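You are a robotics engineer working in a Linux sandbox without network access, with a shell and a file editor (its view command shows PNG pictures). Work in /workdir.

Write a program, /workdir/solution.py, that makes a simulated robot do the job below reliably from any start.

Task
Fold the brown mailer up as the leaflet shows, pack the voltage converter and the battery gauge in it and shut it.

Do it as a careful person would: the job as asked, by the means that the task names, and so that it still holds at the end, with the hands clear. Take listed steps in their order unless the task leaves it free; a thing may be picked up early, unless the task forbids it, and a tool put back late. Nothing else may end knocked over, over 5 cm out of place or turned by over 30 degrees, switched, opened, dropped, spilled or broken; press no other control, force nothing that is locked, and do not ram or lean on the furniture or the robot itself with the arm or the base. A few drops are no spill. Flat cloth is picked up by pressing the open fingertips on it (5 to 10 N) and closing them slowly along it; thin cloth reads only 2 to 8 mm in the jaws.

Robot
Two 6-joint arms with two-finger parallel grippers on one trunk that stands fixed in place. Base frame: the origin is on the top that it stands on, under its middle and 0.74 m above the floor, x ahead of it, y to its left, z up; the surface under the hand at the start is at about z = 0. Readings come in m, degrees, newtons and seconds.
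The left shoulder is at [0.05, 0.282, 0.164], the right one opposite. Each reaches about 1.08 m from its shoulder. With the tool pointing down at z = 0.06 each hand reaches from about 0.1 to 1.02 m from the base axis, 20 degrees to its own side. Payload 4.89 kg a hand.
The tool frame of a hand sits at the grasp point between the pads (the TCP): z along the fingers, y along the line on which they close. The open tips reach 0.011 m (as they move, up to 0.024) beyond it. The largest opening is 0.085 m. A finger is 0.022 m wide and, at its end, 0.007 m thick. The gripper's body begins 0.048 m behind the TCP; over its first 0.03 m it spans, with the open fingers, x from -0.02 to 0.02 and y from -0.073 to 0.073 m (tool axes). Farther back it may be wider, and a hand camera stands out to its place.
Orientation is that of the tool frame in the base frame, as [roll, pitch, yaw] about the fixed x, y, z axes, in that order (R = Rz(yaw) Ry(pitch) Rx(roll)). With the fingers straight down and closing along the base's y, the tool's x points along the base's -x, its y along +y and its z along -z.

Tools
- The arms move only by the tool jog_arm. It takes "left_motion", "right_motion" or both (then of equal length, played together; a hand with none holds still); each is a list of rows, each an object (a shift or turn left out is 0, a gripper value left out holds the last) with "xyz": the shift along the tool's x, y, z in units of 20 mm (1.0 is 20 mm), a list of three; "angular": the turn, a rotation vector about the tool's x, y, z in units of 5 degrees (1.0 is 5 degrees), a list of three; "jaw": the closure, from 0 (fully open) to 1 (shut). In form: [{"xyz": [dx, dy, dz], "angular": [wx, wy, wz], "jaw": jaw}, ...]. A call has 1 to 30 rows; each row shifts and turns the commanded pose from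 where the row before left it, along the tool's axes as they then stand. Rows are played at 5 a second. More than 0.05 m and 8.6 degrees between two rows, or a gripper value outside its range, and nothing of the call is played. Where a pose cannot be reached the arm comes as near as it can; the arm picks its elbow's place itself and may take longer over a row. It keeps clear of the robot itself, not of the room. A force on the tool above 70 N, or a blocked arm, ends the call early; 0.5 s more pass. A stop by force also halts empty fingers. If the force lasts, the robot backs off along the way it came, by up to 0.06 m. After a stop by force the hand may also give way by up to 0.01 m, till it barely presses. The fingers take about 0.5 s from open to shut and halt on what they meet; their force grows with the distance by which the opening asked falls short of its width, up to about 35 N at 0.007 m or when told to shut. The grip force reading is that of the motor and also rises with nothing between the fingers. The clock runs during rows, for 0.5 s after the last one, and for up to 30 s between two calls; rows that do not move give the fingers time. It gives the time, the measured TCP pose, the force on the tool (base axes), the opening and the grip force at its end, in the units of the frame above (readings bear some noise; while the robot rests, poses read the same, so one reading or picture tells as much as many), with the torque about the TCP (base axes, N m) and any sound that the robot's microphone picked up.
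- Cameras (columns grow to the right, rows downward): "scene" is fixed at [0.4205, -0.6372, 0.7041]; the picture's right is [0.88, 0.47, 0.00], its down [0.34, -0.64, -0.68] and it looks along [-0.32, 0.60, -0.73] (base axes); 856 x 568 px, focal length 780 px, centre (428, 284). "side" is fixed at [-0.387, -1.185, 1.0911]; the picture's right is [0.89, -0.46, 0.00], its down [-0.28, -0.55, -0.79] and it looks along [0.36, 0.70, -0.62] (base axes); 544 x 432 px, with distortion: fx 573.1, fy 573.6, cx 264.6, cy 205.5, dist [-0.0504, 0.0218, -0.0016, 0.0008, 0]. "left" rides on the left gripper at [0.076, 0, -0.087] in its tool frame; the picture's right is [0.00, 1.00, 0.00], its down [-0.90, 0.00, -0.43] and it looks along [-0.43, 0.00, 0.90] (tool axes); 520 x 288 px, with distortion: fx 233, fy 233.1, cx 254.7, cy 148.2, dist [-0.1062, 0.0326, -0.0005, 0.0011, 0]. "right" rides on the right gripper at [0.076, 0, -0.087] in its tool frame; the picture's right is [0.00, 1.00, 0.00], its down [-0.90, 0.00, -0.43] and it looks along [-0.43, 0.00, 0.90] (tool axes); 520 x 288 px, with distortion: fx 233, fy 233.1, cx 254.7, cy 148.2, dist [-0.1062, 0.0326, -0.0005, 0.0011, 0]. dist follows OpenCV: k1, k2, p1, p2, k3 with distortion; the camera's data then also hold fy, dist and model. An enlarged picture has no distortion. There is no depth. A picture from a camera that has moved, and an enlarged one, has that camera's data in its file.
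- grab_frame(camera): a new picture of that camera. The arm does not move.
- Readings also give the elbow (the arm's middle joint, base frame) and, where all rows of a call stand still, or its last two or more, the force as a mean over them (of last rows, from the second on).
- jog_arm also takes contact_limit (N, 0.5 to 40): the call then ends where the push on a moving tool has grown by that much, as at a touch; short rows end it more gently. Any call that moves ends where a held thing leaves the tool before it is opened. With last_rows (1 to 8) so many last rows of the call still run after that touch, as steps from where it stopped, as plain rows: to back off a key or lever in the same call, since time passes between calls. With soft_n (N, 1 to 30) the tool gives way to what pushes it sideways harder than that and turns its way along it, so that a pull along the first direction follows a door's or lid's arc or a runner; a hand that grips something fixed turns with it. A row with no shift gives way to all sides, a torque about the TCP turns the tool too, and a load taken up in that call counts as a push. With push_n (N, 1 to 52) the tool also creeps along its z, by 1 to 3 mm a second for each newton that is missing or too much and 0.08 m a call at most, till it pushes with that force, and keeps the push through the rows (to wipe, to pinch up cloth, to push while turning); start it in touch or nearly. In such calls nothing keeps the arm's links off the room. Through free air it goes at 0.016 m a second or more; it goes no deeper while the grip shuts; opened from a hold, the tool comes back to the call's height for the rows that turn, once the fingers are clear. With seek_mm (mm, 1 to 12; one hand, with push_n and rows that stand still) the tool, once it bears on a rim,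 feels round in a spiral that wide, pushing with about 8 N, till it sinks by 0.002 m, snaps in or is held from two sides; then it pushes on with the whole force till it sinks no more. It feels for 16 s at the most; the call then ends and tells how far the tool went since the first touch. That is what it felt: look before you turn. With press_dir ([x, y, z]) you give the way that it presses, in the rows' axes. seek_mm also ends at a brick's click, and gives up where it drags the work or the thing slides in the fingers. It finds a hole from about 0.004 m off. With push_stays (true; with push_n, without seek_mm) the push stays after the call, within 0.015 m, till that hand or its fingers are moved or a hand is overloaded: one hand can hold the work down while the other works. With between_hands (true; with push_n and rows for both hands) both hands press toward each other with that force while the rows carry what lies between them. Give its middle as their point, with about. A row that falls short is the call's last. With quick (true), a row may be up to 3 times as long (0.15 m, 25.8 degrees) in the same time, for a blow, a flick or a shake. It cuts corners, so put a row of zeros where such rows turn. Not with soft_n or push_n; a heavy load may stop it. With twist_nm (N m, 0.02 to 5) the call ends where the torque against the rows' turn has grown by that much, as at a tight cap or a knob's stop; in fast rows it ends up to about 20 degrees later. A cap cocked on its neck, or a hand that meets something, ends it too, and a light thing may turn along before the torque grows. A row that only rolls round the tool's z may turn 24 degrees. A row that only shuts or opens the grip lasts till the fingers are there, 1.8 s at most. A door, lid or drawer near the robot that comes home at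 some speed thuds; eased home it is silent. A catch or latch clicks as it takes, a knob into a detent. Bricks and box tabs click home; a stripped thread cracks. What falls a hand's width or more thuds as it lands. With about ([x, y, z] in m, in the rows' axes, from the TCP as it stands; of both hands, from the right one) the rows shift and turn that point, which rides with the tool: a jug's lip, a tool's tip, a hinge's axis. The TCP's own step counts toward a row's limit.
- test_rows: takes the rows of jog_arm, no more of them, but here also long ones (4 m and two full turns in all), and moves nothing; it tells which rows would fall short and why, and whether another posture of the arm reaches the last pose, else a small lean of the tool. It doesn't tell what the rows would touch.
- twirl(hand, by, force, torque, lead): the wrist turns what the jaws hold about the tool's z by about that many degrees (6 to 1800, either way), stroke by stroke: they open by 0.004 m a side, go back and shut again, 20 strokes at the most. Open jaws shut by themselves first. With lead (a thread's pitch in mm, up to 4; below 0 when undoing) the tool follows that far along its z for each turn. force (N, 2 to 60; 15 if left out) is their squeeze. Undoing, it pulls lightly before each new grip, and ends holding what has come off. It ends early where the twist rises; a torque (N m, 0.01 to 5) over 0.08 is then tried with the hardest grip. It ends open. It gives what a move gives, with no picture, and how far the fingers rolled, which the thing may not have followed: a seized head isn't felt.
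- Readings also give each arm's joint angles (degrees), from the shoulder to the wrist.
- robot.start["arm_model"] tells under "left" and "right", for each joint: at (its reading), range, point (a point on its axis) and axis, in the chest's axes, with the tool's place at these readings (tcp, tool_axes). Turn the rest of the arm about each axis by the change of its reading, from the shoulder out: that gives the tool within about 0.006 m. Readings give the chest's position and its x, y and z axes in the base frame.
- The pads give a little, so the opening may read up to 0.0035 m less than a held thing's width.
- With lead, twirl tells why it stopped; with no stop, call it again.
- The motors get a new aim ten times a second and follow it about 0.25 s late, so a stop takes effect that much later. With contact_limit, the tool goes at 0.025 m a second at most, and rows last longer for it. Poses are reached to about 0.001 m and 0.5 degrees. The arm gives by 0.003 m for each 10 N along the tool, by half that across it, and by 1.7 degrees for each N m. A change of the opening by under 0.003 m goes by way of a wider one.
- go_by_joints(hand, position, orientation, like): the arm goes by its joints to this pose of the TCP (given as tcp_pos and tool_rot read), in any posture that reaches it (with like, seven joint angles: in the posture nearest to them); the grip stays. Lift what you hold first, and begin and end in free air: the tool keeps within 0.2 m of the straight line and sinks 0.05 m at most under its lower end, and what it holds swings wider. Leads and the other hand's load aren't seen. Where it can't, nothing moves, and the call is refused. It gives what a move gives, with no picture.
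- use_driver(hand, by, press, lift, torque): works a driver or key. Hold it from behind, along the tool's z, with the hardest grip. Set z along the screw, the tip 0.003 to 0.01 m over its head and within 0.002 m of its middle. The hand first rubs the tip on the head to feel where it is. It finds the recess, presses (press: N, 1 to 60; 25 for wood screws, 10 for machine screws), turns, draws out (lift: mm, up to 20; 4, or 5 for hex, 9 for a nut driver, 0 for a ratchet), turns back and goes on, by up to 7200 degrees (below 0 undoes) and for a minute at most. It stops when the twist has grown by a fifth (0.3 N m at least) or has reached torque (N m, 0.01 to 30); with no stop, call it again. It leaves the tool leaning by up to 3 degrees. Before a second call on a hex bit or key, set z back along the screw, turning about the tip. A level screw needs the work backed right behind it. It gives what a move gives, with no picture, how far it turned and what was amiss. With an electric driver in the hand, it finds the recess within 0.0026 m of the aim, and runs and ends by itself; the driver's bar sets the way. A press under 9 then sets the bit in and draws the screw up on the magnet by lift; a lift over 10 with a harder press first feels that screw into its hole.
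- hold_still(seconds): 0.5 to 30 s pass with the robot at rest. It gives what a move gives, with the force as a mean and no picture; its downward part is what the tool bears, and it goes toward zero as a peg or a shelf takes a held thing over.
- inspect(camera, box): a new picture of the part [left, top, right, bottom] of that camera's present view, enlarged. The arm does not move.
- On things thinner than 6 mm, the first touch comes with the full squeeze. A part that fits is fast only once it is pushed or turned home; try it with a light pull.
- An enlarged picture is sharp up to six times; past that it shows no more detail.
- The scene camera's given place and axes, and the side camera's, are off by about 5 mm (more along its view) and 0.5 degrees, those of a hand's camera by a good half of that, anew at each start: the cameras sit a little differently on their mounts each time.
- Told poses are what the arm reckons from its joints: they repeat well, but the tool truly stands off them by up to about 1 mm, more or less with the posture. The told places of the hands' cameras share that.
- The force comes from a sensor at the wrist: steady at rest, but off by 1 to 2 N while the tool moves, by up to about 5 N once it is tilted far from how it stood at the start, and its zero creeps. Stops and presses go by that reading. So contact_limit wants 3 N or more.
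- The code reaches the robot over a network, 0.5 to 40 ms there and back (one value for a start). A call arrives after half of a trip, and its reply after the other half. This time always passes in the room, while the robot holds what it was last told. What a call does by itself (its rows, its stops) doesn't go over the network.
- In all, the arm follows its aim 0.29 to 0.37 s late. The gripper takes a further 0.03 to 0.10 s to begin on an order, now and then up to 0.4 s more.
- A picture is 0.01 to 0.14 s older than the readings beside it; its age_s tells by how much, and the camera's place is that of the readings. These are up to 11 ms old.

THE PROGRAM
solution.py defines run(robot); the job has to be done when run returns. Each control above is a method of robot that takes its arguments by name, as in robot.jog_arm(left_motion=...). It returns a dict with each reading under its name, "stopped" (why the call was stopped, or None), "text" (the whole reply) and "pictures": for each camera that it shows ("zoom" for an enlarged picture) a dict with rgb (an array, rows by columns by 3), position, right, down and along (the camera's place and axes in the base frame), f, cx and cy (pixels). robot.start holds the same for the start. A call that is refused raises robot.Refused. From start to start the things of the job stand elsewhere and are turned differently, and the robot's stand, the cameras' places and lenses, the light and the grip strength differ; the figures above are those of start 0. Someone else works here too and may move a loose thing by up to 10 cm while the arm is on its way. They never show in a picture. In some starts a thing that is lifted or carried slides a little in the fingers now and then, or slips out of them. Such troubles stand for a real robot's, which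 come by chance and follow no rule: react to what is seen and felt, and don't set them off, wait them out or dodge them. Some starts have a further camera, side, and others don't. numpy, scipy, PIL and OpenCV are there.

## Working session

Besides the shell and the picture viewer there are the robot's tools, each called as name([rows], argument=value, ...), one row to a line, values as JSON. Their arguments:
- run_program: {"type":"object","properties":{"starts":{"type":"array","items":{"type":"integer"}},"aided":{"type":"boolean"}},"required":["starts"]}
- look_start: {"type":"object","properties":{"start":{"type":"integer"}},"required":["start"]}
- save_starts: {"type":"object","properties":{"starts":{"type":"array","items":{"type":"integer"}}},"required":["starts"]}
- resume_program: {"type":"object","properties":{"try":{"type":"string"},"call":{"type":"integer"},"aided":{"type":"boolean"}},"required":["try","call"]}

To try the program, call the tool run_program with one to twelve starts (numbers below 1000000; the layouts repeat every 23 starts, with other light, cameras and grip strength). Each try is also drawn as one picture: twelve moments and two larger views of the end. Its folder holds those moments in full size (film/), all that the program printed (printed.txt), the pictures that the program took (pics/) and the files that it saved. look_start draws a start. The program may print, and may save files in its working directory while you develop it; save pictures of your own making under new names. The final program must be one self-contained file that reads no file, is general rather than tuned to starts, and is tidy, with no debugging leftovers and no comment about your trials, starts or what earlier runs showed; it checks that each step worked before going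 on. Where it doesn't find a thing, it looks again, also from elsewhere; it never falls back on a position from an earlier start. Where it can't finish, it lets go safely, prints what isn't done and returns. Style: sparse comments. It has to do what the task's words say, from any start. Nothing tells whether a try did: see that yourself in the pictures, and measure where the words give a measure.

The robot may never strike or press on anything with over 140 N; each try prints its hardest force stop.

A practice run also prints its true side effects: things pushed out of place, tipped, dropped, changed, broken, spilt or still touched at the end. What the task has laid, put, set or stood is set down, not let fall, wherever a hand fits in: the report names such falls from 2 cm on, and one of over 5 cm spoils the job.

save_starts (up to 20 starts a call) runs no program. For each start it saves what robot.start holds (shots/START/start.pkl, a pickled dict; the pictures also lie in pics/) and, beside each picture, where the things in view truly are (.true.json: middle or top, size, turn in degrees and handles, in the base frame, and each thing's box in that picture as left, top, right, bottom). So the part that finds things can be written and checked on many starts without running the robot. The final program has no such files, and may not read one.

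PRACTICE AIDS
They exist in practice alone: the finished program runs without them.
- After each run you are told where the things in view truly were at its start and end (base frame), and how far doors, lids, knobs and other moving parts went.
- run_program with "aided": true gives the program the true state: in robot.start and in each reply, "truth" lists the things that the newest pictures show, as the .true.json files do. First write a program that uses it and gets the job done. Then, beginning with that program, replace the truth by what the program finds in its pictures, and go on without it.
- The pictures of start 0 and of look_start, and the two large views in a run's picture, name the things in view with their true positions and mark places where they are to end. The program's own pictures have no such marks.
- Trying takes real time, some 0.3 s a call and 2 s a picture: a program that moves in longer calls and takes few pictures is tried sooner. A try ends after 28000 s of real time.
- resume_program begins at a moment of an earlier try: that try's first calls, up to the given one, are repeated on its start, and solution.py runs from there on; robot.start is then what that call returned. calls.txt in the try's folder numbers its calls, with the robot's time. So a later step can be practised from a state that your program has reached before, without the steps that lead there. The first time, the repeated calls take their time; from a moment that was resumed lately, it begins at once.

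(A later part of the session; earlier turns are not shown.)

```bash
cd /workdir; cat src/30_vision.py src/35_room.py
```

```text
# ---- pictures

BINS = 16
CAMERA, SIGHT = vec(0.076, 0, -0.087), vec(-sin(15), 0, cos(15))


def viewpoint(target, distance, x, tilt):
    """The pose from which the hand's camera sees a target above its fingers, looking away from x."""
    return pose_at(target, upright(x, 15 - tilt, -x), CAMERA + distance * SIGHT, 0.0)


def line_strength(grey, width=1.3):
    """For BINS directions, how much each pixel looks like an edge or a dark line across that direction (0 to 1)."""
    y, x = np.mgrid[-8:9, -8:9]
    planes = []
    for angle in np.arange(BINS) * 180 / BINS:
        across, along = (x * cos(angle) + y * sin(angle)) / width, (y * cos(angle) - x * sin(angle)) / 3.0
        bell = np.exp(-(across ** 2 + along ** 2) / 2)
        step, dip = across * bell, (across ** 2 - 1) * bell
        step, dip = [cv2.filter2D(grey, -1, (k - bell * k.sum() / bell.sum()) / abs(k).sum()) for k in (step, dip)]
        planes.append(0.6 * step ** 2 + 1.5 * np.maximum(dip, 0) ** 2)
    return np.array(planes)


def squash(energy, valid):
    grain = np.median(energy.mean(0)[valid]) if valid.any() else 1.0
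    return energy / (energy + 2 * np.roll(energy, BINS // 2, 0) + 0.25 * energy.max(0) + 8 * grain + 1e-6)


class View:
    """A picture with its camera; mount corrects the told place (turn and shift in the camera's axes)."""

    def __init__(self, name, picture, robot_balls, mounts):
        self.name, self.picture, self.mounts, self.rgb = name, picture, mounts, picture['rgb']
        self.told = np.column_stack([picture[k] for k in ('right', 'down', 'along')])
        self.free = np.ones(self.rgb.shape[:2], np.uint8)
        rim = np.array([(cos(a), sin(a), 0) for a in range(0, 360, 30)])
        for ball in robot_balls:
            ray = ball[:3] - self.place()[0]
            if ray @ self.told[:, 2] > 1.2 * ball[3] and np.linalg.norm(ray) > ball[3] + 0.012:
                disc = rim @ np.linalg.svd(ray[None])[2][[1, 2, 0]]
                cv2.fillConvexPoly(self.free, np.clip(self.project(ball[:3] + 1.1 * ball[3] * disc), -4000, 4000).astype(np.int32), 0)
        self.free = cv2.erode(self.free, np.ones((7, 7)), borderValue=0) > 0
        self.grey = np.log(self.rgb.mean(2, dtype='f4') + 12)
        self.energy = line_strength(self.grey)
        self.lines = squash(self.energy, self.free)

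    def place(self, mount=None):
        mount = self.mounts[self.name] if mount is None else mount
        return self.picture['position'] + self.told @ mount[3:], self.told @ cv2.Rodrigues(mount[:3])[0]

    def project(self, points, mount=None):
        position, axes = self.place(mount)
        local, c = (points - position) @ axes, self.picture
        x, y = np.moveaxis(local[..., :2] / np.maximum(local[..., 2:], 1e-3), -1, 0)
        k1, k2, p1, p2, k3 = c.get('dist', np.zeros(5))
        r = np.minimum(x * x + y * y, 2.5)
        radial = 1 + r * (k1 + r * (k2 + r * k3))
        x, y = x * radial + 2 * p1 * x * y + p2 * (r + 2 * x * x), y * radial + 2 * p2 * x * y + p1 * (r + 2 * y * y)
        return np.stack([x * c['f'] + c['cx'], y * c.get('fy', c['f']) + c['cy']], -1)

    def past(self, mailer):
        """The same view without what the mailer's raised panels hide."""
        view, hidden = copy.copy(self), np.zeros(self.free.shape, np.uint8)
        for name, (R, shift) in list(mailer.frames().items())[1:]:
            outline = PANELS[name][3] @ R.T + shift
            if outline[:, 2].max() > 0.01:
                cv2.fillPoly(hidden, [np.clip(self.project(outline), -4000, 4000).astype(np.int32)], 1)
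        view.free = self.free & (hidden == 0)
        return view

    def at(self, image, points):
        """The image's values where points appear, and whether they are in free view."""
        size = vec(*self.free.shape[::-1])
        column, row = np.moveaxis(np.rint(np.clip(self.project(points), 0, size - 1)).astype(int), -1, 0)
        return image[row, column], self.free[row, column]

    def flattened(self, image, grid):
        pixels = np.clip(self.project(grid), -10, 4000).astype('f4')
        return cv2.remap(image, pixels, None, cv2.INTER_LINEAR, borderMode=cv2.BORDER_REPLICATE), self.at(image, grid)[1]

    def across(self, points, tangents):
        """Pixels, unit normals and direction bins of line pieces."""
        pixels = self.project(points)
        along = self.project(points + 0.001 * tangents) - pixels
        angle = np.arctan2(along[:, 0], -along[:, 1])
        return pixels, np.column_stack([np.cos(angle), np.sin(angle)]), np.rint(angle / np.pi * BINS).astype(int) % BINS

    def sample(self, planes, pixels, bins):
        bins = np.broadcast_to(bins, pixels.shape[:-1])
        return ndimage.map_coordinates(planes, [bins, pixels[..., 1], pixels[..., 0]], order=1)


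def plane(xs, ys, z):
    return np.stack([*np.meshgrid(xs, ys, indexing='ij'), np.full((len(xs), len(ys)), z)], -1)


# ---- finding the mailer by its edges and creases

def make_edges():
    points, tangents, owners = [], [], []
    for name, (*_, outline) in PANELS.items():
        for a, b in zip(outline, np.roll(outline, -1, 0)):
            n = int(round(np.linalg.norm(b - a) / 0.006))
            for t in (np.arange(n) + 0.5) / max(n, 1):
                points.append(a + (b - a) * t), tangents.append(unit(b - a)), owners.append(list(PANELS).index(name))
    return np.array(points), np.array(tangents), np.array(owners)


def make_chart():
    """The panels' numbers on a millimetre grid over the flat blank."""
    chart = np.full((600, 600), 255, np.uint8)
    for number, (*_, outline) in enumerate(PANELS.values()):
        cv2.fillPoly(chart, [np.rint(outline[:, 1::-1] * 1000 + 300).astype(np.int32)], number)
    return chart


EDGE_POINTS, EDGE_TANGENTS, EDGE_OWNERS = make_edges()
CHART = make_chart()
CHANCE = 0.2  # the line strength that speaks neither for nor against an edge


def edges_of(mailer):
    frames = mailer.frames()
    R, shift = [np.array([frames[name][k] for name in PANELS])[EDGE_OWNERS] for k in (0, 1)]
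    points = np.einsum('nij,nj->ni', R, EDGE_POINTS) + shift
    # What lies on the table shows its upper face.
    points[:, 2] = np.maximum(points[:, 2], CARD)
    return points, np.einsum('nij,nj->ni', R, EDGE_TANGENTS)


def in_sight(view, mailer, points):
    eye, frames, seen = view.place()[0], mailer.frames(), view.at(view.free, points)[1]
    for number, name in enumerate(PANELS):
        R, shift = frames[name]
        start, ends = (eye - shift) @ R - CARD / 2 * Z, (points - shift) @ R - CARD / 2 * Z
        behind = (ends[:, 2] * np.sign(start[2]) < -0.002)
        hits = start + (ends[behind] - start) * (start[2] / (start[2] - ends[behind, 2:]))
        seen[behind] &= CHART[tuple(np.clip(hits[:, :2] * 1000 + 300.5, 0, 599).astype(int).T)] != number
    return seen


def evidence(views, mailer):
    """For each edge point, how much the views speak for it, and in how many it is in sight."""
    points, tangents = edges_of(mailer)
    total, count = np.zeros(len(points)), np.zeros(len(points))
    for view in views:
        seen = in_sight(view, mailer, points)
        pixels, _, bins = view.across(points[seen], tangents[seen])
        total[seen] += view.sample(view.lines, pixels, bins) - CHANCE
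        count += seen
    return total, count


def rough_places(views, mailer, reach, yaws, keep=6, step=0.003):
    """The likeliest places within reach, judged by the edges on the table and at the height of the rim."""
    span = int(np.ceil(0.3 / step))
    xs, ys = [c + step * np.arange(-int(r / step) - span, int(r / step) + span + 1) for c, r in zip(mailer.centre, reach)]
    points, tangents = edges_of(mailer)
    seen = np.any([in_sight(view, mailer, points) for view in views], 0) if any(mailer.folds.values()) else np.ones(len(points), bool)
    layers = []
    for z in (CARD, 0.06):
        level = seen & (abs(points[:, 2] - z) < 0.005) & (abs(tangents[:, 2]) < 0.3)
        if level.any():
            flat = [view.flattened(view.grey, plane(xs, ys, z)) for view in views]
            votes = sum((squash(line_strength(grey, 1.1), free) - CHANCE) * free for grey, free in flat)
            votes /= np.sqrt(np.maximum(1, sum(free for _, free in flat)))
            layers.append((points[level] - mailer.centre, tangents[level], votes.astype('f4')))
    found, size = [], (len(xs) - 2 * span, len(ys) - 2 * span)
    for yaw in yaws:
        score, R = np.zeros(size, 'f4'), turn(Z, yaw)
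        for offsets, directions, votes in layers:
            cells, directions = np.rint(offsets @ R.T / step).astype(int) + span, directions @ R.T
            bins = np.rint(np.arctan2(directions[:, 1], -directions[:, 0]) / np.pi * BINS).astype(int) % BINS
            for (i, j, _), k in zip(cells, bins):
                score += votes[k, i:i + size[0], j:j + size[1]]
        i, j = np.unravel_index(score.argmax(), size)
        found.append((score[i, j], mailer.moved(xs[i + span], ys[j + span], mailer.yaw + yaw)))
    return [place for _, place in sorted(found, key=lambda f: -f[0])[:keep]]


def refine(views, mailer, free=(), calibrate=(), windows=(4, 3, 2)):
    """Fits the mailer's place, the named folds and the named cameras' mounts to the nearest lines."""
    mounts = views[0].mounts

    def unpack(values):
        moved = mailer.moved(*(mailer.centre[:2] + values[:2] / 1000), mailer.yaw + values[2])
        moved.folds.update({name: mailer.folds[name] + change for name, change in zip(free, values[3:])})
        own = values[3 + len(free):].reshape(-1, 6) / 1000
        return moved, {**mounts, **dict(zip(calibrate, own))}

    values = np.concatenate([np.zeros(3 + len(free)), *(mounts[name] * 1000 for name in calibrate)])
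    doubt = np.concatenate([(20, 20, 10), np.full(len(free), 15), *([6, 6, 6, 3, 3, 3] for _ in calibrate)])
    for window in windows:
        now, fitted = unpack(values)
        mounts.update(fitted)
        points, tangents = edges_of(now)
        matches, steps = [], np.arange(-window, window + 0.1, 0.25)
        for view in views:
            seen = np.flatnonzero(in_sight(view, now, points))
            pixels, normals, bins = view.across(points[seen], tangents[seen])
            track = pixels[:, None] + steps[:, None] * normals[:, None]
            best = (view.sample(view.energy, track, bins[:, None]) * np.exp(-0.5 * (steps / window) ** 2)).argmax(1)
            targets = track[np.arange(len(seen)), best]
            weights = np.maximum(0, view.sample(view.lines, targets, bins) - CHANCE / 2) * (abs(steps[best]) < window)
            matches.append((view, seen, targets, normals, np.sqrt(weights)))

        def misfit(trial):
            moved, tried = unpack(trial)
            ends = edges_of(moved)[0]
            errors = [w * ((view.project(ends[seen], tried[view.name]) - targets) * normals).sum(1) for view, seen, targets, normals, w in matches]
            return np.concatenate([e / np.sqrt(1 + abs(e) / 0.5) for e in errors] + [trial / doubt])

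        values = least_squares(misfit, values, max_nfev=6, diff_step=None, x_scale=doubt).x
    mailer, fitted = unpack(values)
    mounts.update(fitted)
    return mailer


def agreement(views, mailer):
    total, count = evidence(views, mailer)
    return total.sum() / max(count.sum(), 100)


def fit_mailer(views, mailer, scans):
    """Refits the mailer near its place; each scan lists folds of which one holds."""
    names = {'floor', 'front', 'back', *(name for scan in scans for name in scan[0])}
    for _ in range(2):
        for scan in scans:
            mailer = max(map(mailer.folded, scan), key=lambda trial: evidence(views, trial)[0].sum())
        mailer = refine(views, mailer, [name for name in PANELS if name in names and mailer.folds[name]], windows=(5, 3, 2))
    return mailer


def search_mailer(views, mailer, reach, yaws):
    places = [refine(views, place, windows=(4,)) for place in rough_places(views, mailer, reach, yaws, keep=4)]
    return max(places, key=lambda place: evidence(views, place)[0].sum())


# ---- finding the other things by colour: wood is warm, the tray blue, all else neutral

THING_HEIGHT, TRAY_RIM = 0.017, 0.012


def blueness(view):
    rgb = cv2.GaussianBlur(view.rgb.astype('f4'), (0, 0), 0.7) + 8
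    return np.log(rgb[..., 2] / rgb[..., 0])


def mosaic(views, images, xs, ys, heights):
    """From above: the mean over the views of the least value at these heights; NaN where none sees it."""
    total, count = 0, 0
    for view, image in zip(views, images):
        values, free = zip(*[view.flattened(image.astype('f4'), plane(xs, ys, z)) for z in heights])
        weight = np.all(free, 0) / np.linalg.norm(plane(xs, ys, 0) - view.place()[0], axis=2) ** 3
        total, count = total + np.min(values, 0) * weight, count + weight
    return np.where(count > 0, total / np.maximum(count, 1e-9), np.nan)


class Block:
    """An upright cuboid; yaw is the direction of its length."""

    def __init__(self, centre, yaw, length, width):
        self.centre, self.yaw, self.length, self.width = vec(*centre[:2], 0), yaw, length, width
        self.along, self.across = turn(Z, yaw)[:, :2].T

    def covers(self, points, margin=0):
        d = points - self.centre
        return (abs(d @ self.along) < self.length / 2 + margin) & (abs(d @ self.across) < self.width / 2 + margin)

    def balls(self, radius, z, step=0.01, hollow=False):
        a, b = [np.linspace(radius - size / 2, size / 2 - radius, int(size / step) + 1) for size in (self.length, self.width)]
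        cells = [(i, j) for i in a for j in b if not hollow or i in a[[0, -1]] or j in b[[0, -1]]]
        return np.array([(*(self.centre + i * self.along + j * self.across + z * Z), radius) for i, j in cells])


def blocks_in(mask, xs, ys):
    """The rectangles round the patches of a mask, each with the share that the patch fills."""
    step = xs[1] - xs[0]
    for contour in cv2.findContours(mask.astype(np.uint8), cv2.RETR_EXTERNAL, cv2.CHAIN_APPROX_NONE)[0]:
        (i, j), (a, b), angle = cv2.minAreaRect(contour[..., ::-1].copy())
        if a * b > 0:
            block = Block((xs[0] + i * step, ys[0] + j * step), angle + 90 * (b > a), (max(a, b) + 0.5) * step, (min(a, b) + 0.5) * step)
            yield block, cv2.contourArea(contour) / (a * b)


def disc(size):
    return cv2.getStructuringElement(cv2.MORPH_ELLIPSE, (size, size))


class Bench:
    """The table's extent, the leaflet and the tray, from views that cover them."""

    def __init__(self, views):
        xs, ys = np.arange(-0.35, 0.7, 0.004), np.arange(-0.44, 0.44, 0.004)
        near = plane(np.arange(0.03, 0.28, 0.01), np.arange(-0.3, 0.3, 0.01), 0)
        self.wood = {}
        for name in {view.name for view in views}:
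            seen = [view.at(blueness(view), near) for view in views if view.name == name]
            self.wood[name] = np.percentile(np.concatenate([tint[free] for tint, free in seen]), 40)
        wood = mosaic(views, [self.tint(view) < 0.25 for view in views], xs, ys, [0])
        rows = ndimage.label(((wood > 0.5).sum(1) > 0.2 * np.isfinite(wood).sum(1)) | np.isnan(wood).all(1))[0]
        self.depth = xs[rows == rows[np.searchsorted(xs, 0.15)]][[0, -1]]
        paper = mosaic(views, [(abs(self.tint(view) - 0.5) < 0.25) - 0.5 for view in views], xs, ys, [0])
        paper[(xs < self.depth[0] + 0.03) | (xs > self.depth[1] - 0.03)] = 0
        self.leaflet = self.find_leaflet(np.nan_to_num(paper), xs, ys)
        self.tray = self.find_tray(views)

    def tint(self, view):
        return blueness(view) - self.wood[view.name]

    def neutral(self, view):
        tint, dark = self.tint(view), np.percentile(view.grey[view.free], 65) - view.grey
        return np.clip(np.minimum(np.maximum(tint - 0.24, (dark - 0.6) / 2), 0.85 - tint) * 6 + 0.5, 0, 1)

    def holds(self, points, margin):
        return bool(np.all((points[..., 0] > self.depth[0] + margin) & (points[..., 0] < self.depth[1] - margin)))

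    @staticmethod
    def find_leaflet(paper, xs, ys):
        """The middle of the leaflet's foot and the direction in which it leans back."""
        cells, found = plane(*[np.arange(-66, 67) * (xs[1] - xs[0])] * 2, 0), []
        for yaw in np.arange(0, 360, 2.0):
            back, along = np.moveaxis(cells @ turn(Z, yaw)[:, :2], -1, 0)
            sign = np.where((back > 0) & (abs(along) < 0.21), 1, -1) * (abs(back) < 0.02) * (abs(along) < 0.25)
            score = cv2.filter2D(paper, -1, sign.astype(float), borderType=cv2.BORDER_CONSTANT)
            away = plane(xs, ys, 0) - 0.15 * X
            score[away @ turn(Z, yaw)[:, 0] < np.maximum(0.15, 0.75 * np.linalg.norm(away, axis=2))] = 0
            i, j = np.unravel_index(score.argmax(), score.shape)
            found.append((score[i, j], xs[i], ys[j], yaw))
        return max(found)[1:]

    def find_tray(self, views):
        xs, ys = np.arange(-0.2, 0.5, 0.002), np.arange(-0.44, 0.44, 0.002)
        blue = mosaic(views, [self.tint(view) > 0.95 for view in views], xs, ys, [TRAY_RIM - 0.002]) > 0.5
        blue[(xs < self.depth[0]) | (xs > self.depth[1])] = False
        blue = cv2.morphologyEx(cv2.morphologyEx(blue.astype(np.uint8), cv2.MORPH_OPEN, disc(3)), cv2.MORPH_CLOSE, disc(25))
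        trays = [block for block, _ in blocks_in(blue, xs, ys) if block.width > 0.06]
        return max(trays, key=lambda block: block.width * block.length, default=None)

    def find_things(self, views, mailer, centre=(0.15, 0), reach=(0.3, 0.42), step=0.002):
        """The blocks of the size of the converter or the gauge within reach of a point, the likeliest first."""
        xs, ys = [np.arange(c - r, c + r, step) for c, r in zip(centre, reach)]
        share = mosaic([view.past(mailer) for view in views], [self.neutral(view) for view in views], xs, ys, [0.004, THING_HEIGHT])
        mask = share > 0.5
        mask[(xs < self.depth[0] + 0.005) | (xs > self.depth[1] - 0.005)] = False
        mask &= (plane(xs, ys, 0)[..., :2] - self.leaflet[:2]) @ turn(Z, self.leaflet[2])[:2, 0] < -0.01
        for x, y, _, radius in (POST[0], *ARM_FEET):
            mask &= np.hypot(xs[:, None] - x, ys - y) > radius + 0.004
        mask = cv2.morphologyEx(mask.astype(np.uint8), cv2.MORPH_OPEN, disc(int(0.003 / step) | 1))
        mask = ndimage.binary_fill_holes(cv2.morphologyEx(mask, cv2.MORPH_CLOSE, disc(int(0.011 / step) | 1)))
        mask = cv2.morphologyEx(mask.astype(np.uint8), cv2.MORPH_OPEN, disc(int(0.021 / step) | 1))
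        blocks = [block for block, full in blocks_in(mask, xs, ys) if full > 0.75 and 0.047 < block.length < 0.078 and 0.024 < block.width < 0.05]
        grid = plane(xs, ys, 0)
        return sorted(blocks, key=lambda block: np.nanmean(share[block.covers(grid, 0.015) & ~block.covers(grid, 0.005)]) - np.nanmean(share[block.covers(grid)]))

    def leaflet_balls(self):
        x, y, yaw = self.leaflet
        face = [(0.0124 + 0.193 * t, a, 0.265 * t - 0.009) for a in np.linspace(-0.2, 0.2, 25) for t in np.linspace(0.04, 0.98, 19)]
        return np.column_stack([np.array(face) @ turn(Z, yaw).T + vec(x, y, 0), np.full(len(face), 0.017)])
```

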